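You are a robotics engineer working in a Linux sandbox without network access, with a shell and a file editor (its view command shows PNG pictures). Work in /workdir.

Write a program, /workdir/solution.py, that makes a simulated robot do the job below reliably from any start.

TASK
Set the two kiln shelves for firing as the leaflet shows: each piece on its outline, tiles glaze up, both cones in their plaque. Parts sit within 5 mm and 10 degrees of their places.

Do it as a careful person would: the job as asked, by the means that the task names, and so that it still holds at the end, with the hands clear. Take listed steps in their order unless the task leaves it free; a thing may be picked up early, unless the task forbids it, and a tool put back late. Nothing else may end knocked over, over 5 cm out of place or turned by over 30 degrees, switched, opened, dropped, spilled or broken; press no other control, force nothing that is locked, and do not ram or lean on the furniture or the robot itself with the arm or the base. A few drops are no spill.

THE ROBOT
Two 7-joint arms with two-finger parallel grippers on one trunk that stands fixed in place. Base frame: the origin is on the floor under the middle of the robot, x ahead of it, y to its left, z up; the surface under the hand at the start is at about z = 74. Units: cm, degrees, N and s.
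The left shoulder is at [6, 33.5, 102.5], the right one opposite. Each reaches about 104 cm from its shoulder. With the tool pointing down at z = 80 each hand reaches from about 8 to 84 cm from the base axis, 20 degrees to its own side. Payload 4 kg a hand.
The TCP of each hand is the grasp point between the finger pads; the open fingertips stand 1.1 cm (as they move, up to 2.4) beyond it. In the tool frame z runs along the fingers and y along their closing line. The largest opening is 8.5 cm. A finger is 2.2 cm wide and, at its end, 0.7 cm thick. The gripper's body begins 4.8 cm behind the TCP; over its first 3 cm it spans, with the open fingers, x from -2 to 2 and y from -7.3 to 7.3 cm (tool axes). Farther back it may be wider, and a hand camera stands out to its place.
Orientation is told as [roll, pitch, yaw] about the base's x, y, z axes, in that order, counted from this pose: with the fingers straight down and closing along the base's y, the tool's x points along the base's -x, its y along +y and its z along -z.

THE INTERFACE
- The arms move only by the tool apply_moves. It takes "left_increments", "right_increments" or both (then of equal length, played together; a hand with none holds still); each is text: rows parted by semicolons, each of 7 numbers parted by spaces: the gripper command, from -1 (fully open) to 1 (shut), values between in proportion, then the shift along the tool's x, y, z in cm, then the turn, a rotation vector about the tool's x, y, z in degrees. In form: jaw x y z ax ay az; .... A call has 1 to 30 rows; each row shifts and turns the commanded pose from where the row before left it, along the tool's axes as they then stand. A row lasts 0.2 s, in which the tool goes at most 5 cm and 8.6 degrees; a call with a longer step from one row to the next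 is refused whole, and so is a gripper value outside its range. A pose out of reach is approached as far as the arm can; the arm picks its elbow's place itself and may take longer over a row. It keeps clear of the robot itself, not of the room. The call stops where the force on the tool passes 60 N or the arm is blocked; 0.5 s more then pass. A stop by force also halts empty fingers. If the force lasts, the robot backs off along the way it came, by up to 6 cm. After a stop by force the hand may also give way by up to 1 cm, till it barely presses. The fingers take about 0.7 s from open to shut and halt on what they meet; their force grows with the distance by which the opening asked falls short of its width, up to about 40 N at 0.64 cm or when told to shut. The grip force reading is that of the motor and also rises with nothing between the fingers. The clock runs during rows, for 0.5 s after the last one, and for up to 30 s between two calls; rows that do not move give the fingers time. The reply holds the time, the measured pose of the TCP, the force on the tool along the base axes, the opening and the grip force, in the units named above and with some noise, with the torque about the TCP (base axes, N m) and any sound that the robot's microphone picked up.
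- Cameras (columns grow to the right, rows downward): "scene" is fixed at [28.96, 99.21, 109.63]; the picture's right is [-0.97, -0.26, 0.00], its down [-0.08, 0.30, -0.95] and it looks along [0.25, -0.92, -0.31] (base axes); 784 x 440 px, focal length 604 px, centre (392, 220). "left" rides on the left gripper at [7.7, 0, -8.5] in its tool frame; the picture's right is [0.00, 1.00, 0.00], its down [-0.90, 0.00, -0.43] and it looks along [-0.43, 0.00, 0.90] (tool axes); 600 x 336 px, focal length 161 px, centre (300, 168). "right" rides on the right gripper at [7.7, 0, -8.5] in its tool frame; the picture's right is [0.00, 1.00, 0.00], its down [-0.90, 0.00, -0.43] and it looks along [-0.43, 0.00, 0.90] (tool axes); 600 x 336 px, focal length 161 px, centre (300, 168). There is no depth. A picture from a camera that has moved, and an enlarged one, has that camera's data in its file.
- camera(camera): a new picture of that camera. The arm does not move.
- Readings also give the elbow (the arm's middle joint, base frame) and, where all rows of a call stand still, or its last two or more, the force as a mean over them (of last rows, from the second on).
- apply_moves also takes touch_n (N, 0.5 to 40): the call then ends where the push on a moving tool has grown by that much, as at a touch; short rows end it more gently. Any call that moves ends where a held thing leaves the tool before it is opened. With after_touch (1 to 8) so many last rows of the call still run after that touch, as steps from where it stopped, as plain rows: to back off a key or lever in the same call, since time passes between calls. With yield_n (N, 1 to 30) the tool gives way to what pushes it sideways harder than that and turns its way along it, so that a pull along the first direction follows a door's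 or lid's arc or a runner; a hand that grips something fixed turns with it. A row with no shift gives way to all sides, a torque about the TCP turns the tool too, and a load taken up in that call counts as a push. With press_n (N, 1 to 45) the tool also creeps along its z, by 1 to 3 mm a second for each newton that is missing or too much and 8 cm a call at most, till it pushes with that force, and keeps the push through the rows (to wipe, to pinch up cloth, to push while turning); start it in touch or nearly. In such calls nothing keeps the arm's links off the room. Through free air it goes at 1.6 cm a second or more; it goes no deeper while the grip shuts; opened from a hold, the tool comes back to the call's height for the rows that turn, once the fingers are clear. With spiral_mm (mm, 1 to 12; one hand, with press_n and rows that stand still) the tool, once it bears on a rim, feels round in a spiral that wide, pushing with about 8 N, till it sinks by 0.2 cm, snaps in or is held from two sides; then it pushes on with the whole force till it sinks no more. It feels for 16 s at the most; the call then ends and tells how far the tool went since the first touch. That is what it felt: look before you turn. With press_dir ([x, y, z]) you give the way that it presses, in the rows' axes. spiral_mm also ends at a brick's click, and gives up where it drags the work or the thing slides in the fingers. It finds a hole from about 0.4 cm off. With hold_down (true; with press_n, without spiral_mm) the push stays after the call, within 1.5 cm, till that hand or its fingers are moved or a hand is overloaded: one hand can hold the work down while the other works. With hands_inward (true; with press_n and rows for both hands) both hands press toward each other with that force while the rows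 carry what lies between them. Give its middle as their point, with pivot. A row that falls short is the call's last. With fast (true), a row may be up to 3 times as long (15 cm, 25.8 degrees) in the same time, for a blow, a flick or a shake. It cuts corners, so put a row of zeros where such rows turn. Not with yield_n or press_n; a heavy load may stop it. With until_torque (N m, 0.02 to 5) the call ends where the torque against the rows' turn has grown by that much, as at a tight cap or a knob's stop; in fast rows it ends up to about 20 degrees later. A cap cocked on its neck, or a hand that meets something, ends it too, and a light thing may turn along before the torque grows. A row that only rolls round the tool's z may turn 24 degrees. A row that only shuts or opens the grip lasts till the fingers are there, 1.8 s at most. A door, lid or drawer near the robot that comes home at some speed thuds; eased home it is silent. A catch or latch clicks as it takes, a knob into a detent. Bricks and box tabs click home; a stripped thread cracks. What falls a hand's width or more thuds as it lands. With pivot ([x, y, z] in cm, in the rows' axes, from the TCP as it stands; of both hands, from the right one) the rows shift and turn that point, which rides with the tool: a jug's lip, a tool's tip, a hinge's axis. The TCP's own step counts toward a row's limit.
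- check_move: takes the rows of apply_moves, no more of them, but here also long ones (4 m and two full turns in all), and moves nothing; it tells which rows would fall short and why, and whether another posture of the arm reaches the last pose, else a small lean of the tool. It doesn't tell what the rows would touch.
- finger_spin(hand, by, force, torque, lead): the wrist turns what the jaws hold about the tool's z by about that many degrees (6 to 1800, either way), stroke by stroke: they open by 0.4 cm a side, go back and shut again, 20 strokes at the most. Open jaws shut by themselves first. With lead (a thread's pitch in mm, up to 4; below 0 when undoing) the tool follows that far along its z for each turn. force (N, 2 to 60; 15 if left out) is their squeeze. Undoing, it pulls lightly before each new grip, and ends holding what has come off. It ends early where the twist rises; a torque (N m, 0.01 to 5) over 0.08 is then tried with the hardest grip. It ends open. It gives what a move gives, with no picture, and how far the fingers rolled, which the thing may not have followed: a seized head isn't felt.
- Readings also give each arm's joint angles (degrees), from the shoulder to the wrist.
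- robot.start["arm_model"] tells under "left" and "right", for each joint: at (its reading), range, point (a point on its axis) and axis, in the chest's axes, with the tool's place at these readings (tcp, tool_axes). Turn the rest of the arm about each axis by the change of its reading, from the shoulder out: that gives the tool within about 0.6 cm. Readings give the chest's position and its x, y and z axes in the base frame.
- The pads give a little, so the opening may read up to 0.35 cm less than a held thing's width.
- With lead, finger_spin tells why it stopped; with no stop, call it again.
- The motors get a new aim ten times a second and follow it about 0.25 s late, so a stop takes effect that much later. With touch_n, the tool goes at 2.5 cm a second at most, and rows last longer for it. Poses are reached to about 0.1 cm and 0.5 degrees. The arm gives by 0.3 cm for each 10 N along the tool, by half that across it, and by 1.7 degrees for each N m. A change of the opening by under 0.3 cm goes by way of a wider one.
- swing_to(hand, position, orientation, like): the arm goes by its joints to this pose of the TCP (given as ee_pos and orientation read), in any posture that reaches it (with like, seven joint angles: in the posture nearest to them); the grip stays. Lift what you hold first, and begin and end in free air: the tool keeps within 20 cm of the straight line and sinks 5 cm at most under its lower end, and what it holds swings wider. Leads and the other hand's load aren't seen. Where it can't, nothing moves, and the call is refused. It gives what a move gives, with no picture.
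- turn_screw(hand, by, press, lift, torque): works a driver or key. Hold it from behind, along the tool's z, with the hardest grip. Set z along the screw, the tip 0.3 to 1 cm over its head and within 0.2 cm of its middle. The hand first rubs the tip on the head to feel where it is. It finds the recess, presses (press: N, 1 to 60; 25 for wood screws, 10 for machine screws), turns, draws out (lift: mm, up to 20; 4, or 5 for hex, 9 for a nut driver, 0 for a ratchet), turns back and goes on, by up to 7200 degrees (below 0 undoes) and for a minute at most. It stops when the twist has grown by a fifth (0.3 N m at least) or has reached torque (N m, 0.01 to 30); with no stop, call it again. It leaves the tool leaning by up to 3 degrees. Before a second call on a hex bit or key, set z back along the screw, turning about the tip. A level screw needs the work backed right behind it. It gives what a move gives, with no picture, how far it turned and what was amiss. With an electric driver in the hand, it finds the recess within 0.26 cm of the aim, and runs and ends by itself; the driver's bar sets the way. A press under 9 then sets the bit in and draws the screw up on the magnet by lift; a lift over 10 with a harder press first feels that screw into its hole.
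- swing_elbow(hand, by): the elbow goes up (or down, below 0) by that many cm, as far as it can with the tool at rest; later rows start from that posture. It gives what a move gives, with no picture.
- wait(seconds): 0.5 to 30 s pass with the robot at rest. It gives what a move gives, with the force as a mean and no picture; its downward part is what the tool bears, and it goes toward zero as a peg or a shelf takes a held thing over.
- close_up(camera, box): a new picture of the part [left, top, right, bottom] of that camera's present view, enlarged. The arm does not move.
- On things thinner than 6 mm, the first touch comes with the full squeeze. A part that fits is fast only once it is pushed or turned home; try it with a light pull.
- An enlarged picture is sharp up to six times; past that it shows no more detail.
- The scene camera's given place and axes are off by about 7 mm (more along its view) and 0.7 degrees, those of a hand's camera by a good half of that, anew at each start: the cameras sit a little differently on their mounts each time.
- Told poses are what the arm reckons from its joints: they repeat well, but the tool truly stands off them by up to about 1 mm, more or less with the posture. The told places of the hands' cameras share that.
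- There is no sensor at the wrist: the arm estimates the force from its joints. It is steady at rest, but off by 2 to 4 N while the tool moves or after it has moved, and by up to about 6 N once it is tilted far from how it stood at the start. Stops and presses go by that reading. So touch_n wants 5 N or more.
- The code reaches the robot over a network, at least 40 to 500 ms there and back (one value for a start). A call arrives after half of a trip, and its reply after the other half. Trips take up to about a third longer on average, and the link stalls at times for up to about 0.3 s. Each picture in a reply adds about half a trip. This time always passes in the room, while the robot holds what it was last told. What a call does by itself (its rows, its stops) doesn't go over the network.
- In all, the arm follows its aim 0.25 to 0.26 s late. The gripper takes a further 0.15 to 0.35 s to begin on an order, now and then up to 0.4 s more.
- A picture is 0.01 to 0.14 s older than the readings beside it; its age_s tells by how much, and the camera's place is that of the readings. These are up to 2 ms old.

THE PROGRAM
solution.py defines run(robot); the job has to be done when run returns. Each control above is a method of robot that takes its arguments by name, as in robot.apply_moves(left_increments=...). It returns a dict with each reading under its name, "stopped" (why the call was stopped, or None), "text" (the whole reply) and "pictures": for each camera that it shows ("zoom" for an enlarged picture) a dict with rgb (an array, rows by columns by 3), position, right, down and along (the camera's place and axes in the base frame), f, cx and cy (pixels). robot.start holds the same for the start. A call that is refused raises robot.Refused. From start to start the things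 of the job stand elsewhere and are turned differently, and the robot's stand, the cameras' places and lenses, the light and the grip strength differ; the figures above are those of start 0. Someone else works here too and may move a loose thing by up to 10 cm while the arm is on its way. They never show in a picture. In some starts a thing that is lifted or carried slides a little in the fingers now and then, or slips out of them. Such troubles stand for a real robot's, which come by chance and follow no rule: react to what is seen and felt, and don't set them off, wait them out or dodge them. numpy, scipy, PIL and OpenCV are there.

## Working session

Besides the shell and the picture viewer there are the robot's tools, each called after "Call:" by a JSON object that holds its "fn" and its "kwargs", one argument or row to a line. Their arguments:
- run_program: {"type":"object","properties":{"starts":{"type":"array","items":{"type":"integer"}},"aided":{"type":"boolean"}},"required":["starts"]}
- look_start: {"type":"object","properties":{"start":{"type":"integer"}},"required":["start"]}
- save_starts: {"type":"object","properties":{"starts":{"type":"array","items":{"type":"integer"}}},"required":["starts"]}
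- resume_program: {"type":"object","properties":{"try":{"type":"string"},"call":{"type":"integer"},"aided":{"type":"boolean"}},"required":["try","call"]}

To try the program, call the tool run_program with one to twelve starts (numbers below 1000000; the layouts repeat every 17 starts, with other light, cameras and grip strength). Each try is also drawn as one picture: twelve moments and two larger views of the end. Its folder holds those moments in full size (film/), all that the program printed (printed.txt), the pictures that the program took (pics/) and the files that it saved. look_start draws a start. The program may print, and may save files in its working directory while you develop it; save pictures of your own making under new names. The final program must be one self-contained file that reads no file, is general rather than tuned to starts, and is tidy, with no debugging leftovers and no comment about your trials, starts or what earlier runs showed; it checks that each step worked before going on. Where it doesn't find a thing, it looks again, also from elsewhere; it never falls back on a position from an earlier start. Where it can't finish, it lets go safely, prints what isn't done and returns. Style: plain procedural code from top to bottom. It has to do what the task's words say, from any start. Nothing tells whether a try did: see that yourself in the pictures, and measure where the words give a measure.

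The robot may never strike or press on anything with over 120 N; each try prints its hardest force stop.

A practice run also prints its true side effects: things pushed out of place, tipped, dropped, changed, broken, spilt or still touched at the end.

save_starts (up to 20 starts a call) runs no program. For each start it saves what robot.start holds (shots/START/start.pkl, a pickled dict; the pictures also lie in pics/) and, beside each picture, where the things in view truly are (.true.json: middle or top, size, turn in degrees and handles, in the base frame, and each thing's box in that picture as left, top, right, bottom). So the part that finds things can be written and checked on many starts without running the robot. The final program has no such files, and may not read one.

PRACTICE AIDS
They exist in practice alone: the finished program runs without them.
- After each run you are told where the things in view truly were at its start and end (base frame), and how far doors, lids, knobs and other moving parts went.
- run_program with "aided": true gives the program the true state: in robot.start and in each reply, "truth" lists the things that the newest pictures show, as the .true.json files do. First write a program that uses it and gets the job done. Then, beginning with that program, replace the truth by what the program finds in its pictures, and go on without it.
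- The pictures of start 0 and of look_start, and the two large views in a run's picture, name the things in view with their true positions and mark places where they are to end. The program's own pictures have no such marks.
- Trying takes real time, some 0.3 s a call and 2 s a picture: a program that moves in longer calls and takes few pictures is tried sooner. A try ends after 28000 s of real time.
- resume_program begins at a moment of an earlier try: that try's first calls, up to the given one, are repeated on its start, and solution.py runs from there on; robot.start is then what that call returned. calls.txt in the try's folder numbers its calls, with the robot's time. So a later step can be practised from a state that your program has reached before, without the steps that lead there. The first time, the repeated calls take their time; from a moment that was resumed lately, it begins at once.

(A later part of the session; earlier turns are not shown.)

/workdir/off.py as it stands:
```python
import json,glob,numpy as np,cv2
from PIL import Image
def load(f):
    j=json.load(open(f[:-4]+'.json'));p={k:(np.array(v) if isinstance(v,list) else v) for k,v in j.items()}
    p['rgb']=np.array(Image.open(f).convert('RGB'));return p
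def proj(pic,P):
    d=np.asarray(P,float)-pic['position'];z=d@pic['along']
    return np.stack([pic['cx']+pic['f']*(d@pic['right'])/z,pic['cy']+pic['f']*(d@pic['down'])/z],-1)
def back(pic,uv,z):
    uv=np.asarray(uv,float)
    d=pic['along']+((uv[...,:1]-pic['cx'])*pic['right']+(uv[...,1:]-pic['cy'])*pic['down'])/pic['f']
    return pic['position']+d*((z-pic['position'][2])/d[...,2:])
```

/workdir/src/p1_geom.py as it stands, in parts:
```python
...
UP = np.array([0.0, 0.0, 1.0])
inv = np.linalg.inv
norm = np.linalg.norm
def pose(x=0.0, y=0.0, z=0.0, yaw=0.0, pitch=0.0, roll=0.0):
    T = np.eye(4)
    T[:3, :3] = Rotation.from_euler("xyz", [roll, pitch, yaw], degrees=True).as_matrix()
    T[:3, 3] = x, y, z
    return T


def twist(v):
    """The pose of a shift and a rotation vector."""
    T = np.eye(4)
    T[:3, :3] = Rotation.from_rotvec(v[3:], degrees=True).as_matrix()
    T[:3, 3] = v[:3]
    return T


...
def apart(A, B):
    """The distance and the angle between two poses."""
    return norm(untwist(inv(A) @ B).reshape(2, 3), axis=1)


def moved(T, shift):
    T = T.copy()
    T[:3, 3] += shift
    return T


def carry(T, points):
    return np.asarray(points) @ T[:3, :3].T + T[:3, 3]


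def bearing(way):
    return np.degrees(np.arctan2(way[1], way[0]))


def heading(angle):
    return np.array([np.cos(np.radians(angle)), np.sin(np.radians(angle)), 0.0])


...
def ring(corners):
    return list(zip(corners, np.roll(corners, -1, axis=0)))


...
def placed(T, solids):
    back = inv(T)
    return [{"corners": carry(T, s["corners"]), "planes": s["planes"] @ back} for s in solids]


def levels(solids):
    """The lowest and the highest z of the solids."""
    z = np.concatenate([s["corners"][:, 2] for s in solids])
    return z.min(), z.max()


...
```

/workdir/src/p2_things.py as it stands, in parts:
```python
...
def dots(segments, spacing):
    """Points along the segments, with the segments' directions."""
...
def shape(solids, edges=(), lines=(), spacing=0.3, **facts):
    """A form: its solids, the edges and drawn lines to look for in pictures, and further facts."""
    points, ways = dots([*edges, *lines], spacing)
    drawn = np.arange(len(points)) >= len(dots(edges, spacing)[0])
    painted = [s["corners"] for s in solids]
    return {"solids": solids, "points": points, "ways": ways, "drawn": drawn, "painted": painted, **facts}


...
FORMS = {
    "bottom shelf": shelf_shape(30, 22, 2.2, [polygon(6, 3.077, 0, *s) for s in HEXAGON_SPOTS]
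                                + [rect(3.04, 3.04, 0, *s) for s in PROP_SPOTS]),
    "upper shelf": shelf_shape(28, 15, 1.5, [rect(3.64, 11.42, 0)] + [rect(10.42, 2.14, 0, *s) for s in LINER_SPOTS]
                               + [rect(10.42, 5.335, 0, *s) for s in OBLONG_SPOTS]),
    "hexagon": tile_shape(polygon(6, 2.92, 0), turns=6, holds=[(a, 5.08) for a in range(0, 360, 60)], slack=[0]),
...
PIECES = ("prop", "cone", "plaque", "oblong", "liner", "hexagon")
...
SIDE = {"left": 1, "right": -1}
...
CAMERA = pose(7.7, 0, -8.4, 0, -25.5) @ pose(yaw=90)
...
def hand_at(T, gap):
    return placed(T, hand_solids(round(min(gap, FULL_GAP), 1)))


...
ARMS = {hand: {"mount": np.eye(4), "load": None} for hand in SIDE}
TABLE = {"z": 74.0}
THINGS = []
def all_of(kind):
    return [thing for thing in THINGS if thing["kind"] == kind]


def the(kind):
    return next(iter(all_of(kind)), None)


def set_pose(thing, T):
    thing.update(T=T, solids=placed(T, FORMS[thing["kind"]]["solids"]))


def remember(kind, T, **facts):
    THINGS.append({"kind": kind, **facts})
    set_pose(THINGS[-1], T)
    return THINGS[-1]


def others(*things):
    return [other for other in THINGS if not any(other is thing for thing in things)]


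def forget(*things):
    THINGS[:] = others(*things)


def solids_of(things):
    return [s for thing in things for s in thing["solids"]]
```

```bash
cd /workdir && cat > src/p4_see.py <<'EOF'
# ---------------------------------------------------------------- pictures, and fitting forms to their edges

def make_view(hand, picture):
    told = np.eye(4)
    axes = np.c_[picture["right"], picture["down"], picture["along"]]
    told[:3] = np.c_[Rotation.from_matrix(axes).as_matrix(), picture["position"]]
    hands = [s for name, arm in ARMS.items() for s in hand_at(arm["at"], arm["gap"])[:-1 if name == hand else None]]
    return {"hand": hand, "told": told, "hands": hands, "f": picture["f"],
            "centre": np.array([picture["cx"], picture["cy"]]) - 0.5,
            "image": cv2.GaussianBlur(np.asarray(picture["rgb"], np.float32), (0, 0), 0.9)}


def look(robot, hand):
    return make_view(hand, robot.camera(camera=hand)["pictures"][hand])


def look_closely(robot, hand, things):
    """An enlarged picture of these things."""
    whole = {**ARMS[hand]["first view"], "told": ARMS[hand]["at"] @ CAMERA}
    size = np.array(whole["image"].shape[1::-1])
    uv = project(whole, np.vstack([s["corners"] for s in solids_of(things)])).clip(0, size)
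    half = size / 2 * np.clip(((np.ptp(uv, axis=0) + 20) / size).max(), 0.25, 1)
    middle = np.clip((uv.min(axis=0) + uv.max(axis=0)) / 2, half, size - half)
    box = [int(round(v)) for v in (*(middle - half), *(middle + half))]
    return make_view(hand, robot.close_up(camera=hand, box=box)["pictures"]["zoom"])


def eye(view):
    return view["told"] @ ARMS[view["hand"]]["mount"]


def project(view, points):
    local = carry(inv(eye(view)), points)
    return view["centre"] + view["f"] * local[..., :2] / np.maximum(local[..., 2:], 0.1)


def cast(view, pixel, z):
    """Where the ray through this pixel meets the level z."""
    E = eye(view)
    ray = E[:3, :3] @ np.r_[(pixel - view["centre"]) / view["f"], 1]
    return E[:3, 3] + ray * (z - E[2, 3]) / min(ray[2], -0.02)


def sample(image, pixels):
    flat = pixels.reshape(-1, pixels.shape[-2], 2).astype(np.float32)
    return cv2.remap(image, flat, None, cv2.INTER_LINEAR).reshape(pixels.shape[:-1] + image.shape[2:])


def hidden(origin, points, solids, grow):
    """Which points lie behind the solids, grown by that much, as seen from the origin."""
    planes = np.vstack([s["planes"] for s in solids])
    firsts = np.cumsum([0] + [len(s["planes"]) for s in solids[:-1]])
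    rate = (points - origin) @ planes[:, :3].T
    t = (grow - planes[:, :3] @ origin - planes[:, 3]) / np.where(np.abs(rate) < 1e-9, 1e-9, rate)
    enter = np.maximum.reduceat(np.where(rate < 0, t, 0), firsts, axis=1)
    leave = np.minimum.reduceat(np.where(rate >= 0, t, 1), firsts, axis=1)
    return (np.maximum(enter, 0) < np.minimum(leave, 1)).any(axis=1)


def in_sight(view, points, screens=()):
    uv = project(view, points)
    inside = np.all((uv > 6) & (uv < np.array(view["image"].shape[1::-1]) - 7), axis=1)
    return inside & ~hidden(eye(view)[:3, 3], points, [*view["hands"], *screens], 0.08)


def find_edges(view, form, T, reach, screens=()):
    """For each visible edge point, the strongest edge or drawn line within `reach` cm across it."""
    points = carry(T, form["points"])
    seen = in_sight(view, points, screens) & ~hidden(eye(view)[:3, 3], points, placed(T, form["solids"]), -0.02)
    if seen.sum() < 3:
        return None
    points = points[seen]
    uv = project(view, points)
    way = project(view, points + 0.01 * form["ways"][seen] @ T[:3, :3].T) - uv
    normal = way[:, ::-1] * [1, -1] / np.maximum(norm(way, axis=1, keepdims=True), 1e-9)
    scale = carry(inv(eye(view)), points)[:, 2] / view["f"]
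    span = np.maximum(reach / scale, 1.5)
    steps = np.arange(-np.ceil(span.max()) - 2, np.ceil(span.max()) + 2.1, 0.5)
    profile = sample(view["image"], uv[:, None] + normal[:, None] * steps[:, None])
    step = norm(profile[:, 4:-2] - profile[:, 2:-4], axis=2)
    line = (profile[:, 6:] + profile[:, :-6] - 2 * profile[:, 3:-3]).mean(axis=2)
    response = np.where(form["drawn"][seen, None], line, step)
    offsets, inner = steps[4:-4], response[:, 1:-1]
    peaks = (inner >= response[:, :-2]) & (inner > response[:, 2:]) & (np.abs(offsets) <= span[:, None])
    merit = peaks * np.sqrt(np.maximum(inner, 0)) * np.exp(-(offsets / span[:, None]) ** 2)
    best = merit.argmax(axis=1)
    a, b, c = (response[np.arange(len(best)), best + k] for k in range(3))
    offset = offsets[best] + 0.25 * np.clip((a - c) / np.minimum(a - 2 * b + c, -1e-6), -1, 1)
    return {"view": view, "points": form["points"][seen], "pixels": uv + normal * offset[:, None],
            "normal": normal * scale[:, None], "weight": (merit.max(axis=1) > 0) * np.clip((b - 2) / 10, 0, 1)}


def misses(found, T):
    """How far, in cm, the form's edges at this pose lie from those found."""
    return np.concatenate([((project(e["view"], carry(T, e["points"])) - e["pixels"]) * e["normal"]).sum(axis=1)
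                           for e in found])


def solve(residuals, weight, x, spread, noise):
    """Robust least squares, each unknown drawn toward zero according to its spread."""
    free = np.flatnonzero(spread)
    prior = 1 / np.asarray(spread, float)[free] ** 2
    for _ in range(2):
        r = residuals(x)
        J = np.array([(residuals(x + 0.01 * np.eye(len(x))[k]) - r) / 0.01 for k in free]).T
        w = weight / (1 + (r / noise) ** 2) / 0.1 ** 2
        x[free] -= np.linalg.solve(J.T @ (J * w[:, None]) + np.diag(prior), J.T @ (w * r) + prior * x[free])
    return x


LEVEL = (1, 1, 0, 0, 0, 15)


def refine(views, kind, T, screens=(), spread=LEVEL, frame=None, reaches=(0.45, 0.3, 0.2, 0.12, 0.1)):
    """Fit a pose to the edges, as far as `spread` frees each shift and turn along the frame's axes.

    Returns it with the share of the visible edge points that agree."""
    frame = pose(*T[:3, 3]) if frame is None else frame
    start, x = inv(frame) @ T, np.zeros(6)
    for reach in reaches:
        found = [e for e in (find_edges(v, FORMS[kind], frame @ twist(x) @ start, reach, screens) for v in views) if e]
        if sum(len(e["weight"]) for e in found) < 12:
            return T, 0.0
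        weight = np.concatenate([e["weight"] for e in found])
        x = solve(lambda y: misses(found, frame @ twist(y) @ start), weight, x, spread, reach / 2)
    T = frame @ twist(x) @ start
    allowed = np.maximum(0.06, 0.7 * np.concatenate([norm(e["normal"], axis=1) for e in found]))
    return T, np.mean((np.abs(misses(found, T)) < allowed) & (weight > 0.25))


def fit_mount(views, shelf):
    """Fit how the camera really sits on its hand, and the shelf's pose, to views from several sides."""
    arm, start, x = ARMS[views[0]["hand"]], shelf["T"], np.zeros(10)

    def apply(y):
        arm["mount"] = twist(y[:6])
        return start @ pose(*y[6:])

    for reach in (1.0, 0.8, 0.6, 0.3, 0.2, 0.12, 0.1):
        found = [e for e in (find_edges(v, FORMS[shelf["kind"]], apply(x), reach) for v in views) if e]
        weight = np.concatenate([e["weight"] for e in found])
        x = solve(lambda y: misses(found, apply(y)), weight, x, [0.5] * 3 + [0.6] * 3 + [5, 5, 1, 5], reach / 2)
    set_pose(shelf, apply(x))


EOF
cat > src/p5_find.py <<'EOF'
# ---------------------------------------------------------------- finding things

def paint(view, corner_sets, grow=0):
    """The pixels covered by the convex hulls of these sets of corners."""
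    mask = np.zeros(view["image"].shape[:2], np.uint8)
    back = inv(eye(view))
    for corners in corner_sets:
        local = carry(back, corners)
        ahead, behind = local[local[:, 2] > 0.5], local[local[:, 2] <= 0.5, None]
        if len(ahead):
            cuts = ahead + (behind - ahead) * (0.5 - ahead[:, 2:]) / (behind - ahead)[..., 2:]
            local = np.vstack([ahead, cuts.reshape(-1, 3)])
            uv = view["centre"] + view["f"] * local[:, :2] / local[:, 2:]
            cv2.fillConvexPoly(mask, cv2.convexHull((uv * 8).astype(np.int32)), 1, shift=3)
    return cv2.dilate(mask, np.ones((2 * grow + 1,) * 2, np.uint8)) > 0


def cover(view, solids, grow=0):
    return paint(view, [s["corners"] for s in solids], grow)


def silhouette(view, kind, T, grow=0):
    return paint(view, [carry(T, corners) for corners in FORMS[kind]["painted"]], grow)


def shelves():
    return all_of("bottom shelf") + all_of("upper shelf")


def sort_colours(view):
    """Add to the view which pixels have each kind's colour, judged against the table's."""
    spots = np.array(list(product(range(30, 78, 2), range(-50, 51, 2), [TABLE["z"]])))
    spots = spots[in_sight(view, spots, [s for s in solids_of(THINGS) if levels([s])[1] > TABLE["z"] + 1.5]
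                           ) if not THINGS else in_sight(view, spots + 0.2 * UP, solids_of(THINGS))]
    if len(spots) > 10:
        TABLE[view["hand"]] = np.median(sample(view["image"], project(view, spots)), axis=0)
    ratio = np.log((view["image"] + 4) / (TABLE[view["hand"]] + 4))
    red, blue, light = ratio[..., 0] - ratio[..., 1], ratio[..., 2] - ratio[..., 1], ratio.mean(axis=2)
    hue, strength = np.degrees(np.arctan2(-blue, red)), np.hypot(red, blue)
    lit = ratio.max(axis=2) > -0.7
    warm = lit & (strength > 0.28)
    pale = (light > 0.2) & (strength < 0.3)
    pink = pale & (red > 0.04) & (red + blue > -0.01)
    for shelf in shelves():
        top = paint(view, [shelf["solids"][0]["corners"][:4]], 2)
        bare = top & pale & ~cover(view, solids_of(t for t in THINGS if t["kind"] in PIECES))
        if bare.sum() > 50:
            pink &= ~top | (red + blue > np.median((red + blue)[bare]) + 0.045)
    masks = {"hexagon": pink, "prop": warm & (hue > 66) & (hue < 95), "cone": warm & (hue > 44) & (hue <= 66),
             "plaque": warm & (hue > 10) & (hue <= 44), "liner": lit & (blue > 0.2) & (red > 0.05),
             "oblong": (light > 0.1) & (red < -0.05) & (blue < -0.05), "pale": pale,
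             "table": (strength < 0.15) & (light < 0.3) & (light > -0.8)}
    view["colours"] = {name: cv2.medianBlur(mask.astype(np.uint8), 3) > 0 for name, mask in masks.items()}
    view["blind"] = cover(view, view["hands"], 2)
    return view


def best_rectangle(views, z, length, width, angles, open_behind=False):
    """The pose of the pale rectangle that stands out best on the level z, and how well (up to 2)."""
    xs, ys = np.arange(20, 105, 0.5), np.arange(-70, 70, 0.5)
    grid = np.stack(np.meshgrid(xs, ys, [z], indexing="ij"), axis=-1)[:, :, 0]
    votes = [sample(np.float32((2 * v["colours"]["pale"] - 1) * ~v["blind"]), project(v, grid)) for v in views]
    plan = np.sum(votes, axis=0) / np.maximum(np.abs(votes).sum(axis=0), 1)
    offsets = np.dstack(np.mgrid[-50:51, -50:51]) * 0.5
    fits = []
    for angle in angles:
        u, v = offsets @ heading(angle)[:2], offsets @ heading(angle + 90)[:2]
        out = np.maximum(np.abs(u) - length / 2, np.abs(v) - width / 2)
        inside, around = (out < 0) & (out > -3), (out > 0) & (out < 2) & ~(open_behind & (u > length / 2))
        score = cv2.filter2D(plan, -1, inside / inside.sum() - around / around.sum())
        i, k = np.unravel_index(score.argmax(), score.shape)
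        fits.append((pose(xs[i], ys[k], z, angle), score[i, k]))
    return max(fits, key=lambda fit: fit[1])


def find_shelf(views, kind, foot):
    """Look for a shelf whose underside is at that level; remember it if its edges and outlines are there."""
    length, width, height = FORMS[kind]["size"]
    T = moved(best_rectangle(views, foot + height, length, width, range(0, 180, 3))[0], -height * UP)
    fits = [refine([v], kind, T, spread=(1, 1, 0.5, 0, 0, 10), reaches=(1, 0.7, 0.4, 0.2, 0.1)) for v in views
            if in_sight(v, carry(T, FORMS[kind]["points"])).mean() > 0.6]
    T, share = max(fits, key=lambda fit: fit[1], default=(T, 0))
    if share > 0.5:
        forget(*all_of(kind))
        remember(kind, moved(T, (foot - T[2, 3]) * UP))


def find_leaflet(views):
    T, score = best_rectangle(views, TABLE["z"] + 0.5, 2, 42, range(-12, 13, 3), open_behind=True)
    if score > 1.1:
        remember("leaflet", T @ pose(-1, 0, -0.5))


def floor_at(point):
    """The level of what a piece would lie on here."""
    tops = [levels(s["solids"])[1] for s in shelves()
            if np.all(np.abs(carry(inv(s["T"]), point)[:2]) < np.array(FORMS[s["kind"]]["size"][:2]) / 2)]
    return max(tops, default=TABLE["z"])


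def evidence(view, kind, floor, things):
    """+1 where the picture has this kind's colour, -1 where not, 0 where one of the things may be in the way."""
    tall = [t for t in things if levels(t["solids"])[1] > floor + 0.9]
    alike = [t for t in tall if t["kind"] == kind or t["kind"] not in PIECES]
    sides = cover(view, solids_of(shelves()), 2) & ~paint(view, [s["solids"][0]["corners"][:4] for s in shelves()])
    unclear = view["blind"] | cover(view, solids_of(alike), 2) | sides
    return np.where(view["colours"][kind], 1, -1 * ~cover(view, solids_of(tall), 1)).astype(np.float32) * ~unclear


def agreement(view, kind, T, signs):
    """The share of a piece that is in plain view, and how much of that has its colour."""
    corners = project(view, carry(T, np.vstack(FORMS[kind]["painted"])))
    if np.any(corners < 0) or np.any(corners > view["image"].shape[1::-1]):
        return 0, 0
    inside = signs[silhouette(view, kind, T)]
    return np.mean(inside != 0), np.sum(inside > 0) / max(np.sum(inside != 0), 1)


def match(view, kind, T, signs):
    """Slide the silhouette over the evidence. Gives the best pose on the same level, and its score."""
    shadow = silhouette(view, kind, T).astype(np.uint8)
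    x, y, w, h = cv2.boundingRect(shadow)
    if not w:
        return T, -np.inf
    pad = max(w, h) // 2
    window = np.pad(signs[max(y - pad, 0):y + h + pad, max(x - pad, 0):x + w + pad], 0)
    scores = cv2.matchTemplate(window, np.float32(shadow[y:y + h, x:x + w]), cv2.TM_CCORR)
    _, score, _, corner = cv2.minMaxLoc(scores)
    middle = carry(T, np.vstack(FORMS[kind]["painted"]).mean(axis=0))
    shift = np.array(corner) - [min(x, pad), min(y, pad)]
    return moved(T, cast(view, project(view, middle) + shift, middle[2]) - middle), score


def fit_piece(view, kind, pixel, floor, signs, things):
    """The pose of a piece of this kind that shows at that pixel, or None."""
    form, fits = FORMS[kind], []
    for yaw in range(0, 360 // form["turns"], 12):
        T = pose(yaw=yaw)
        middle = carry(T, np.vstack(form["painted"]).mean(axis=0))
        fits.append(match(view, kind, moved(T, cast(view, pixel, floor + middle[2]) - middle), signs))
    fits.sort(key=lambda fit: -fit[1])
    screens = solids_of(t for t in things if levels(t["solids"])[1] > floor + 0.9)
    fits = [refine([view], kind, match(view, kind, T, signs)[0], screens) for T, _ in fits[:8 if kind == "cone" else 2]]
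    T, share = max(fits, key=lambda fit: fit[1] + agreement(view, kind, fit[0], signs)[1])
    plain, coloured = agreement(view, kind, T, signs)
    body = cover(view, placed(T, form["solids"]), 2)
    around = cover(view, placed(T, form["solids"]), 5) & ~body & (signs != 0)
    ground = view["colours"]["table" if floor == TABLE["z"] else "pale"] & (signs < 0)
    LOG.append((kind, T[:3, 3].round(1), round(plain, 2), round(coloured, 2), round(share, 2), round(ground[around].mean(), 2) if around.any() else -1))
    if plain > 0.55 and coloured > 0.7 and share > 0.5 and ground[around].sum() > 0.5 * around.sum() \
            and abs(floor_at(T[:3, 3]) - floor) < 0.1:
        return T


LOG = []


def range_to(view, T):
    return norm(T[:3, 3] - eye(view)[:3, 3])


def doubt_pieces(view):
    """Mark the pieces that are not where they were; measure those that are nearer than before."""
    for piece in [t for t in THINGS if t["kind"] in PIECES and range_to(view, t["T"]) < 50]:
        signs = evidence(view, piece["kind"], levels(piece["solids"])[0], others(piece))
        plain, coloured = agreement(view, piece["kind"], piece["T"], signs)
        if plain > 0.5:
            piece["lost"] = coloured < 0.6
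        if plain > 0.7 and not piece["lost"] and range_to(view, piece["T"]) < 0.8 * piece["range"]:
            measure(view, piece)


def find_pieces(view):
    """Add the pieces that the picture shows and that are not yet known."""
    for kind, floor in product(PIECES, [TABLE["z"]] + [levels(s["solids"])[1] for s in shelves()]):
        known = [t for t in THINGS if not t.get("lost")]
        signs = evidence(view, kind, floor, known)
        _, _, sizes, middles = cv2.connectedComponentsWithStats(cv2.morphologyEx(
            np.uint8(signs > 0), cv2.MORPH_OPEN, np.ones((3, 3), np.uint8)))
        for area, pixel in zip(sizes[1:, 4], middles[1:]):
            T = pose(*cast(view, pixel, floor + 1) - UP)
            if area < 30 or range_to(view, T) > 55 or abs(floor_at(T[:3, 3]) - floor) > 0.1:
                continue
            if 0.3 < area / max(silhouette(view, kind, T).sum(), 1) < 3.5:
                T = fit_piece(view, kind, pixel, floor, signs, known)
                if T is not None:
                    lost = [t for t in all_of(kind) if t["lost"]]
                    forget(*sorted(lost, key=lambda t: apart(t["T"], T)[0])[:1])
                    known.append(remember(kind, T, lost=False, range=range_to(view, T)))
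                    signs = evidence(view, kind, floor, known)


def screens_for(thing):
    return solids_of(t for t in others(thing) if not t.get("lost") and levels(t["solids"])[1] > levels(thing["solids"])[0] + 0.5)


def measure(view, thing):
    """Fit a known thing to its edges in this view. Tells whether they are there."""
    T, share = refine([view], thing["kind"], thing["T"], screens_for(thing))
    if share > 0.5:
        set_pose(thing, T)
        thing["range"] = range_to(view, T)
    return share > 0.5


def study(view):
    """Bring what is known up to date with this picture."""
    sort_colours(view)
    doubt_pieces(view)
    find_pieces(view)
    return view


EOF
cat > offl.py <<'EOF'
import glob,json,pickle,sys,time
exec(''.join(open(f).read() for f in sorted(glob.glob('/workdir/src/p*.py'))))
from off import load
from PIL import Image
def fview(f,hand=None,gap=8.5,pic=None):
    p=pic or load(f);hand=hand or ('left' if 'left' in f else 'right')
    T=np.eye(4);T[:3]=np.c_[Rotation.from_matrix(np.c_[p['right'],p['down'],p['along']]).as_matrix(),p['position']]
    for h,a in ARMS.items(): a['at']=T@inv(CAMERA) if h==hand else pose(0,SIDE[h]*200,200);a['gap']=gap
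    v=make_view(hand,p);v['rgb']=p['rgb'];return v
COL={'hexagon':(255,120,200),'prop':(255,255,0),'cone':(255,128,0),'plaque':(160,40,20),'liner':(140,60,255),'oblong':(0,220,0)}
def draw(v,things=None,scale=1.5,masks=False):
    im=(v['rgb'] if 'rgb' in v else v['image'].astype(np.uint8)).copy()
    if masks:
        im//=3
        im[v['colours']['table']]=(40,40,90);im[v['colours']['pale']]=(200,200,200)
        for k,c in COL.items(): im[v['colours'][k]]=c
    im=cv2.resize(im,None,fx=scale,fy=scale,interpolation=cv2.INTER_NEAREST if masks else cv2.INTER_CUBIC)
    for t in (THINGS if things is None else things):
        f=FORMS[t['kind']];T=t['T']
        P=carry(T,f['points']) if len(f['points']) else carry(T,dots(ring(f['solids'][0]['corners'][:4]),0.5)[0])
        if len(f['points']): P=P[~hidden(eye(v)[:3,3],P,placed(T,f['solids']),-0.02)]
        P=P[in_sight(v,P)]
        for p in project(v,P): cv2.circle(im,tuple((((p+.5)*scale-.5)*16).astype(int)),10,(0,255,255) if t.get('lost') else (255,0,0),-1,cv2.LINE_AA,4)
    return im
def sheet(ims,cols=2,out='my/m.png'):
    ims=list(ims)+[np.zeros_like(ims[0])]*(-len(ims)%cols)
    Image.fromarray(np.vstack([np.hstack(ims[i:i+cols]) for i in range(0,len(ims),cols)])).save(out)
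def show():
    for t in THINGS: print(t['kind'],t['T'][:3,3].round(1),round(bearing(t['T'][:,0])),'LOST' if t.get('lost') else '',end='; ')
    print()
EOF
cat > t1.py <<'EOF'
from offl import *
d=sys.argv[1]
V=[sort_colours(fview(f)) for f in sorted(glob.glob(d+'/pics/*t.png'))[2:10]]
t=time.time()
find_shelf(V,'bottom shelf',74);find_shelf(V,'upper shelf',77.5);find_leaflet(V);print(time.time()-t)
for v in V: study(v)
print(time.time()-t)
show()
for l in LOG: print(l)
sheet([draw(V[i],masks=m) for i in (0,1,2,6) for m in (0,1)])
EOF
python3 t1.py runs/011_start1
```

```text
0.46840763092041016
1.9742045402526855
bottom shelf [ 53.6 -11.4  74. ] 54 ; upper shelf [51.4 21.6 77.5] 115 ; leaflet [80.  0. 74.] 0 ; plaque [31.3 36.2 74. ] 43 ; prop [75.9 -9.1 74. ] 90 ; prop [70.7 22.3 74. ] 34 ; prop [69.6 14.  74. ] 74 ; oblong [87.9 40.3 74. ] 12 ; oblong [71.5 29.4 74. ] 173 ; liner [74.6 13.5 74. ] 98 ; liner [70.7 46.8 74. ] 115 ; cone [71.  35.8 74. ] -163 ; cone [63.  49.3 74. ] 128 ; oblong [87.9 40.2 74. ] 12 ; oblong [71.5 29.2 74. ] -7 ; liner [74.6 13.2 74. ] 97 ; liner [70.7 46.8 74. ] 115 ; hexagon [ 51.  -41.5  74. ] 41 ; hexagon [ 44.9 -50.4  74. ] 4 ; hexagon [ 35.3 -35.6  74. ] -2 ; prop [ 85.2 -26.6  74. ] 63 ; oblong [71.8 29.9 74. ] 174 ; liner [74.8 14.  74. ] 98 ; hexagon [ 82.7 -44.8  74. ] 35 ; hexagon [ 79.  -34.5  74. ] -16 ; hexagon [ 68.  -38.1  74. ] 15 ; hexagon [ 62.3 -47.9  74. ] 28 ; hexagon [ 59.1 -35.9  74. ] 38 ; hexagon [ 51.1 -41.1  74. ] 43 ; hexagon [ 82.7 -44.8  74. ] 35 ; hexagon [ 79.1 -34.9  74. ] 43 ; hexagon [ 68.  -38.7  74. ] 16 ; hexagon [ 62.3 -48.8  74. ] 27 ; hexagon [ 59.1 -36.5  74. ] 39 ; hexagon [ 51.4 -42.   74. ] 43 ; hexagon [ 45. -51.  74.] 2 ; hexagon [ 58.8 -36.5  74. ] 38 ; hexagon [ 51. -42.  74.] 42 ; hexagon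 [ 44.5 -51.1  74. ] 2 ; hexagon [ 35.2 -36.2  74. ] -1 ; 
('plaque', array([31.3, 36.2, 74. ]), np.float64(1.0), np.float64(0.79), np.float64(0.74), np.float64(1.0))
('prop', array([75.9, -9.1, 74. ]), np.float64(0.92), np.float64(0.94), np.float64(0.88), np.float64(0.97))
('prop', array([70.7, 22.3, 74. ]), np.float64(1.0), np.float64(0.95), np.float64(0.85), np.float64(0.84))
('prop', array([69.6, 14. , 74. ]), np.float64(1.0), np.float64(0.95), np.float64(0.84), np.float64(0.9))
('cone', array([70.9, 36.2, 74. ]), np.float64(1.0), np.float64(0.66), np.float64(0.86), np.float64(0.93))
('cone', array([63. , 49.5, 74. ]), np.float64(1.0), np.float64(0.55), np.float64(0.75), np.float64(0.94))
('oblong', array([87.9, 40.3, 74. ]), np.float64(1.0), np.float64(0.97), np.float64(0.99), np.float64(1.0))
('oblong', array([71.5, 29.4, 74. ]), np.float64(1.0), np.float64(0.98), np.float64(1.0), np.float64(0.98))
('liner', array([74.6, 13.5, 74. ]), np.float64(1.0), np.float64(0.99), np.float64(1.0), np.float64(0.96))
('liner', array([70.7, 46.9, 74. ]), np.float64(1.0), np.float64(1.0), np.float64(1.0), np.float64(0.96))
('cone', array([71. , 35.8, 74. ]), np.float64(1.0), np.float64(0.73), np.float64(0.69), np.float64(1.0))
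('cone', array([63. , 49.3, 74. ]), np.float64(1.0), np.float64(0.73), np.float64(0.79), np.float64(0.99))
('oblong', array([87.9, 40.2, 74. ]), np.float64(1.0), np.float64(0.99), np.float64(1.0), np.float64(1.0))
('oblong', array([71.5, 29.2, 74. ]), np.float64(1.0), np.float64(0.99), np.float64(1.0), np.float64(1.0))
('liner', array([74.6, 13.2, 74. ]), np.float64(0.99), np.float64(0.99), np.float64(0.95), np.float64(0.99))
('liner', array([70.7, 46.8, 74. ]), np.float64(1.0), np.float64(1.0), np.float64(1.0), np.float64(1.0))
('hexagon', array([ 58.8, -36.2,  74. ]), 0, 0, np.float64(1.0), np.float64(1.0))
('hexagon', array([ 60.7, -48.1,  74. ]), 0, 0, np.float64(0.39), np.float64(1.0))
('hexagon', array([ 51. , -41.5,  74. ]), np.float64(1.0), np.float64(0.92), np.float64(1.0), np.float64(1.0))
('hexagon', array([ 44.5, -50.4,  74. ]), np.float64(1.0), np.float64(0.89), np.float64(1.0), np.float64(1.0))
('hexagon', array([ 35.3, -35.6,  74. ]), np.float64(1.0), np.float64(0.89), np.float64(1.0), np.float64(1.0))
('prop', array([ 85.2, -26.6,  74. ]), np.float64(1.0), np.float64(0.95), np.float64(0.89), np.float64(0.84))
('oblong', array([71.8, 29.9, 74. ]), np.float64(0.86), np.float64(0.98), np.float64(0.8), np.float64(0.96))
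('liner', array([74.8, 14. , 74. ]), np.float64(1.0), np.float64(0.99), np.float64(1.0), np.float64(0.92))
('hexagon', array([ 82.6, -44.3,  74. ]), np.float64(1.0), np.float64(0.9), np.float64(1.0), np.float64(1.0))
('hexagon', array([ 79. , -34.5,  74. ]), np.float64(1.0), np.float64(0.87), np.float64(1.0), np.float64(1.0))
('hexagon', array([ 68. , -38.1,  74. ]), np.float64(1.0), np.float64(0.93), np.float64(1.0), np.float64(1.0))
('hexagon', array([ 62.3, -48.1,  74. ]), np.float64(1.0), np.float64(0.94), np.float64(1.0), np.float64(1.0))
('hexagon', array([ 59.1, -35.9,  74. ]), np.float64(1.0), np.float64(0.95), np.float64(1.0), np.float64(1.0))
('hexagon', array([ 51.5, -41.2,  74. ]), np.float64(0.89), np.float64(0.96), np.float64(0.98), np.float64(1.0))
('hexagon', array([ 45.1, -50.1,  74. ]), np.float64(0.55), np.float64(0.94), np.float64(1.0), np.float64(1.0))
('hexagon', array([ 82.7, -44.8,  74. ]), np.float64(1.0), np.float64(0.87), np.float64(1.0), np.float64(1.0))
('hexagon', array([ 79.1, -34.9,  74. ]), np.float64(1.0), np.float64(0.86), np.float64(1.0), np.float64(1.0))
('hexagon', array([ 68. , -38.7,  74. ]), np.float64(1.0), np.float64(0.91), np.float64(1.0), np.float64(1.0))
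('hexagon', array([ 62.3, -48.8,  74. ]), np.float64(1.0), np.float64(0.95), np.float64(1.0), np.float64(1.0))
('hexagon', array([ 59.1, -36.5,  74. ]), np.float64(1.0), np.float64(0.93), np.float64(1.0), np.float64(1.0))
('hexagon', array([ 51.4, -42. ,  74. ]), np.float64(1.0), np.float64(0.95), np.float64(0.98), np.float64(1.0))
('hexagon', array([ 45., -51.,  74.]), np.float64(0.87), np.float64(0.94), np.float64(1.0), np.float64(1.0))
('hexagon', array([ 60.5, -48.9,  74. ]), 0, 0, np.float64(0.52), np.float64(1.0))
('hexagon', array([ 58.8, -36.5,  74. ]), np.float64(1.0), np.float64(0.92), np.float64(1.0), np.float64(0.99))
('hexagon', array([ 51., -42.,  74.]), np.float64(1.0), np.float64(0.94), np.float64(1.0), np.float64(1.0))
('hexagon', array([ 44.5, -51.1,  74. ]), np.float64(1.0), np.float64(0.92), np.float64(1.0), np.float64(1.0))
('hexagon', array([ 35.2, -36.2,  74. ]), np.float64(1.0), np.float64(0.9), np.float64(1.0), np.float64(1.0))
('hexagon', array([ 30. , -82.9,  74. ]), np.float64(1.0), np.float64(0.35), np.float64(0.2), np.float64(0.8))
```

View /workdir/my/m.png

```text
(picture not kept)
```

```bash
cd /workdir && python3 - <<'EOF'
s=open('src/p5_find.py').read()
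s=s.replace("floor + 0.9","floor + 0.5")
s=s.replace("""            cv2.fillConvexPoly(mask, cv2.convexHull((uv * 8).astype(np.int32)), 1, shift=3)
    return cv2.dilate(mask, np.ones((2 * grow + 1,) * 2, np.uint8)) > 0""","""            cv2.fillConvexPoly(mask, cv2.convexHull(np.int32(uv.clip(-4000, 4000) * 8)), 255, cv2.LINE_AA, 3)
    return cv2.dilate(mask, np.ones((2 * grow + 1,) * 2, np.uint8)) > 250""")
s=s.replace("uv.clip(-4000, 4000) * 8","uv * 8")
s=s.replace("""    spots = spots[in_sight(view, spots, [s for s in solids_of(THINGS) if levels([s])[1] > TABLE["z"] + 1.5]
                           ) if not THINGS else in_sight(view, spots + 0.2 * UP, solids_of(THINGS))]
""","""    spots = spots[in_sight(view, spots, solids_of(THINGS))]
""")
s=s.replace("""pink = pale & (red > 0.04) & (red + blue > -0.01)""","""pink = (light > 0.1) & (strength < 0.3) & (red > 0.05) & (red + blue > -0.01)""")
s=s.replace("pale = (light > 0.2) & (strength < 0.3)","pale = (light > 0.2) & (strength < 0.35) & (light + 2 * (red - blue) > 0.5)")
s=s.replace("""(strength < 0.15) & (light < 0.3) & (light > -0.8)""","""(strength < 0.15) & ~pale & (light > -0.9)""")
s=s.replace("LOG.append((kind, T[:3, 3].round(1), round(plain, 2), round(coloured, 2), round(share, 2), round(ground[around].mean(), 2) if around.any() else -1))","LOG.append((kind, T[:3, 3].round(1), np.round([plain, coloured, share, ground[around].mean() if around.any() else -1], 2)))")
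open('src/p5_find.py','w').write(s)
EOF
cat > t2.py <<'EOF'
from offl import *
NM={'small hexagon':'hexagon','shelf prop':'prop','small oblong':'oblong','short liner':'liner','witness cone':'cone'}
stats={}
for n in sorted(map(int,[d.split('/')[1] for d in glob.glob('shots/*')])):
    THINGS.clear();LOG.clear()
    V=[sort_colours(fview(f'shots/{n}/pics/000_{h}.png')) for h in SIDE]
    find_shelf(V,'bottom shelf',74);find_shelf(V,'upper shelf',77.5);find_leaflet(V)
    for v in V: study(v)
    tr={}
    for c in ('scene','left','right'):
        for t in json.load(open(f'shots/{n}/pics/000_{c}.true.json'))['things']: tr[(NM.get(t['name'],t['name']),*t['centre'][:2])]=t
    bad=[t['kind'][:3]+str(t['T'][:2,3].round()) for t in THINGS if t['kind'] in('hexagon','prop','bottom shelf','upper shelf') and not any(k[0]==t['kind'] and norm(t['T'][:2,3]-k[1:])<2 for k in tr)]
    print(n,[len(all_of(k)) for k in ('bottom shelf','upper shelf','leaflet','hexagon','prop','plaque','oblong','liner','cone')],'lost',sum(bool(t.get('lost')) for t in THINGS),bad,the('leaflet')['T'][:2,3].round() if the('leaflet') else '')
    for k,p,q in LOG:
        if q[0]>.55 and (k not in('hexagon','prop') or any(kk[0]==k and norm(p[:2]-kk[1:])<2 for kk in tr)): stats.setdefault(k,[]).append(q)
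for k,q in stats.items(): print(k,len(q),np.percentile(q,[3,15,50],axis=0).T[1:].round(2).tolist())
EOF
python3 t1.py runs/011_start1 | head -3; python3 t2.py
```

```text
0.5701141357421875
2.069431781768799
bottom shelf [ 53.6 -11.4  74. ] 54 ; upper shelf [51.4 21.6 77.5] 115 ; leaflet [80.  0. 74.] 0 ; plaque [31.3 36.2 74. ] 43 ; prop [75.9 -9.1 74. ] 90 ; prop [70.7 22.3 74. ] 34 ; prop [69.6 14.  74. ] 74 ; cone [70.9 36.2 74. ] -168 ; oblong [87.9 40.3 74. ] 12 ; oblong [71.5 29.4 74. ] 173 ; liner [74.6 13.5 74. ] 98 ; liner [70.7 46.8 74. ] 115 ; cone [63.  49.3 74. ] 128 ; hexagon [ 51. -42.  74.] 42 ; hexagon [ 44.5 -51.1  74. ] 2 ; hexagon [ 35.3 -35.6  74. ] -2 ; prop [ 85.2 -26.6  74. ] 63 ; hexagon [ 82.7 -44.8  74. ] 35 ; hexagon [ 79.  -34.5  74. ] 43 ; hexagon [ 68.  -38.1  74. ] 15 ; hexagon [ 62.3 -47.9  74. ] 28 ; hexagon [ 59.1 -35.9  74. ] 38 ; 
0 [1, 1, 1, 5, 3, 1, 1, 0, 0] lost 0 [] [80.  3.]
1 [1, 1, 1, 6, 2, 0, 1, 2, 0] lost 0 [] [80.  0.]
2 [1, 1, 1, 7, 3, 1, 2, 1, 0] lost 0 [] [80. 14.]
3 [1, 1, 1, 3, 0, 0, 0, 0, 0] lost 0 [] [45. 22.]
4 [1, 1, 1, 4, 2, 0, 1, 0, 0] lost 0 [] [57. 16.]
5 [1, 1, 1, 4, 2, 1, 0, 0, 1] lost 0 [] [ 48. -16.]
6 [1, 1, 1, 4, 1, 0, 1, 0, 1] lost 0 [] [ 48. -24.]
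7 [1, 1, 1, 5, 3, 1, 0, 0, 0] lost 0 [] [52. 12.]
8 [1, 1, 1, 4, 0, 0, 1, 0, 1] lost 0 [] [ 49. -11.]
9 [1, 1, 1, 3, 0, 1, 2, 0, 1] lost 0 [] [46. -4.]
10 [1, 1, 1, 8, 3, 0, 1, 0, 0] lost 0 [] [80.  5.]
11 [1, 1, 1, 3, 1, 0, 1, 0, 0] lost 0 [] [ 48. -20.]
12 [1, 1, 1, 7, 2, 0, 0, 1, 0] lost 0 [] [80. -4.]
13 [1, 1, 1, 3, 0, 0, 1, 0, 1] lost 0 [] [48. -7.]
14 [1, 1, 1, 6, 2, 0, 1, 1, 1] lost 0 [] [80.  4.]
15 [1, 1, 1, 3, 2, 0, 0, 0, 0] lost 0 [] [ 48. -30.]
16 [1, 1, 1, 7, 3, 1, 1, 1, 2] lost 0 [] [79. -8.]
17 [1, 1, 1, 7, 4, 0, 1, 0, 0] lost 0 [] [80.  3.]
18 [1, 1, 1, 6, 2, 0, 1, 1, 0] lost 0 [] [80.  0.]
19 [1, 1, 1, 6, 3, 1, 2, 0, 0] lost 0 [] [79. 14.]
20 [1, 1, 1, 2, 3, 1, 2, 1, 0] lost 0 [] [78. -4.]
21 [1, 1, 1, 4, 2, 0, 1, 0, 0] lost 0 [] [57. 18.]
22 [1, 1, 1, 3, 2, 1, 0, 0, 1] lost 0 [] [ 48. -16.]
23 [1, 1, 1, 4, 1, 0, 1, 0, 1] lost 0 [] [ 48. -24.]
24 [1, 1, 0, 6, 2, 1, 0, 0, 1] lost 0 [] 
25 [1, 1, 1, 5, 0, 0, 1, 0, 1] lost 0 [] [ 49. -14.]
26 [1, 1, 1, 4, 0, 1, 2, 1, 1] lost 0 [] [80.  5.]
27 [1, 1, 1, 5, 2, 0, 1, 0, 1] lost 0 [] [102.  70.]
28 [1, 1, 1, 3, 2, 0, 0, 0, 0] lost 0 [] [ 48. -20.]
29 [1, 1, 1, 7, 2, 0, 1, 2, 0] lost 0 [] [80. -5.]
30 [1, 1, 1, 6, 2, 0, 2, 0, 2] lost 0 [] [101.  68.]
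31 [1, 1, 1, 6, 2, 0, 1, 2, 0] lost 0 [] [81.  2.]
32 [1, 1, 1, 2, 2, 1, 0, 1, 1] lost 0 [] [ 48. -31.]
33 [1, 1, 1, 8, 4, 1, 1, 1, 0] lost 0 [] [102.  46.]
41 [1, 1, 1, 3, 2, 1, 0, 0, 0] lost 0 [] [80. -8.]
58 [1, 1, 1, 3, 1, 1, 0, 0, 0] lost 0 [] [80. -8.]
75 [1, 1, 0, 6, 2, 1, 0, 0, 1] lost 0 [] 
prop 71 [[0.87, 0.92, 0.96], [0.67, 0.75, 0.84], [0.66, 0.84, 1.0]]
cone 40 [[0.54, 0.57, 0.69], [0.64, 0.73, 0.82], [0.92, 0.96, 1.0]]
plaque 16 [[0.87, 0.94, 0.97], [0.55, 0.6, 0.74], [0.83, 0.88, 0.98]]
oblong 31 [[0.84, 0.93, 0.99], [0.84, 0.94, 1.0], [0.92, 0.95, 0.99]]
hexagon 178 [[0.92, 0.98, 0.99], [0.9, 1.0, 1.0], [0.96, 1.0, 1.0]]
liner 15 [[0.98, 0.99, 1.0], [0.89, 0.97, 1.0], [0.96, 0.98, 1.0]]
```

```bash
cd /workdir && cat > t3.py <<'EOF'
from offl import *
ims=[]
for n in [0,5,6,8,9,13,14,16,22,23,24,25,26,27,30,32,75]:
    THINGS.clear();LOG.clear()
    V=[sort_colours(fview(f'shots/{n}/pics/000_{h}.png')) for h in SIDE]
    find_shelf(V,'bottom shelf',74);find_shelf(V,'upper shelf',77.5)
    v=study(V[0]);ratio=np.log((v['image']+4)/(TABLE['left']+4));red=ratio[...,0]-ratio[...,1];blue=ratio[...,2]-ratio[...,1]
    hue=np.degrees(np.arctan2(-blue,red));st=np.hypot(red,blue)
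    for t in all_of('cone')[:1]+all_of('prop')[:1]+all_of('plaque')[:1]:
        m=silhouette(v,t['kind'],t['T'])
        print(n,t['kind'],m.sum(),np.percentile(hue[m],[5,25,50,75,95]).round(),np.percentile(st[m],[5,25,50]).round(2),np.percentile(ratio.max(axis=2)[m],[5,25]).round(2),end=' | ')
        if t['kind']=='cone':
            u,w=(project(v,t['T'][:3,3]+2*UP)*6).astype(int).clip(150)
            for mk in (0,1): 
                a=draw(v,[t],6,mk)[w-150:w+150,u-150:u+150];ims.append(cv2.resize(a,(300,300)))
    print()
sheet(ims[:18],6)
EOF
python3 t3.py
```

```text
0 prop 344 [72. 74. 75. 76. 77.] [0.25 0.36 0.42] [0.06 0.28] | 0 plaque 1002 [17. 29. 32. 34. 36.] [0.19 0.48 0.53] [-0.7  -0.37] | 
5 cone 318 [37. 46. 50. 54. 58.] [0.35 0.59 0.76] [-0.4  -0.03] | 5 prop 293 [73. 75. 76. 77. 78.] [0.08 0.36 0.44] [-0.2   0.21] | 5 plaque 1804 [23. 30. 32. 34. 36.] [0.41 0.54 0.57] [-0.95 -0.08] | 
6 cone 225 [36. 45. 50. 53. 55.] [0.35 0.59 0.76] [-0.33  0.21] | 6 prop 325 [73. 74. 75. 76. 77.] [0.35 0.43 0.47] [-0.46  0.07] | 6 plaque 504 [23. 29. 32. 33. 35.] [0.28 0.48 0.57] [-0.13  0.11] | 
8 cone 176 [36. 48. 51. 55. 58.] [0.3  0.49 0.68] [-0.13  0.11] | 
9 cone 204 [37. 45. 51. 55. 57.] [0.33 0.52 0.68] [-0.43  0.15] | 9 prop 272 [39. 71. 73. 74. 75.] [0.06 0.34 0.44] [-1.16 -0.05] | 9 plaque 535 [24. 30. 32. 33. 36.] [0.34 0.49 0.54] [-0.28 -0.  ] | 
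13 cone 309 [37. 47. 51. 53. 55.] [0.35 0.6  0.78] [-0.23  0.12] | 13 prop 321 [71. 73. 75. 76. 77.] [0.37 0.44 0.48] [-0.72  0.01] | 
14 cone 195 [35. 46. 50. 53. 56.] [0.39 0.59 0.73] [-0.35  0.17] | 14 prop 330 [72. 73. 75. 77. 78.] [0.31 0.4  0.45] [0.03 0.36] | 
16 cone 662 [34. 44. 50. 54. 57.] [0.37 0.61 0.79] [-0.39  0.01] | 16 prop 319 [74. 75. 77. 78. 79.] [0.35 0.41 0.45] [-0.04  0.32] | 16 plaque 990 [26. 32. 35. 38. 81.] [0.07 0.38 0.56] [-0.31  0.1 ] | 
22 prop 410 [69. 73. 75. 77. 78.] [0.26 0.35 0.38] [-0.41  0.04] | 22 plaque 826 [25. 30. 32. 33. 35.] [0.35 0.52 0.56] [-0.35  0.08] | 
23 prop 411 [71. 74. 75. 77. 78.] [0.35 0.43 0.46] [-0.61  0.  ] | 23 plaque 627 [25. 30. 32. 34. 37.] [0.3  0.49 0.56] [-0.22  0.1 ] | 
24 cone 275 [40. 46. 51. 55. 57.] [0.39 0.56 0.69] [-0.34  0.12] | 24 prop 344 [71. 73. 75. 76. 77.] [0.31 0.38 0.42] [-0.33  0.09] | 24 plaque 898 [26. 31. 33. 36. 40.] [0.32 0.46 0.51] [-0.67 -0.13] | 
25 cone 238 [35. 46. 52. 54. 57.] [0.33 0.55 0.7 ] [-0.36  0.02] | 25 prop 237 [71. 73. 74. 75. 76.] [0.29 0.38 0.43] [-0.02  0.21] | 
26 cone 200 [34. 44. 49. 53. 55.] [0.33 0.54 0.69] [-0.24  0.27] | 26 prop 251 [18. 63. 72. 73. 74.] [0.04 0.13 0.37] [-1.25 -1.15] | 26 plaque 531 [23. 29. 32. 33. 35.] [0.32 0.5  0.56] [-0.15  0.11] | 
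27 cone 156 [44. 48. 51. 52. 55.] [0.36 0.55 0.71] [0.11 0.3 ] | 27 prop 228 [70. 73. 74. 74. 76.] [0.26 0.33 0.37] [-0.16  0.29] | 
30 cone 259 [40. 49. 52. 53. 56.] [0.36 0.61 0.73] [-0.11  0.15] | 30 prop 352 [69. 73. 74. 75. 77.] [0.32 0.4  0.46] [-1.09 -0.15] | 
32 cone 292 [38. 46. 50. 53. 57.] [0.33 0.56 0.7 ] [-0.47  0.13] | 32 prop 906 [71. 73. 74. 74. 75.] [0.28 0.37 0.45] [-0.41  0.1 ] | 32 plaque 653 [24. 30. 32. 35. 57.] [0.13 0.39 0.54] [-0.59 -0.14] | 
75 cone 202 [35. 43. 49. 52. 54.] [0.38 0.59 0.75] [-0.31  0.19] | 75 prop 284 [70. 73. 74. 76. 77.] [0.31 0.4  0.45] [-0.2   0.13] | 75 plaque 743 [26. 31. 33. 34. 36.] [0.37 0.51 0.55] [-0.55 -0.03] | 
```

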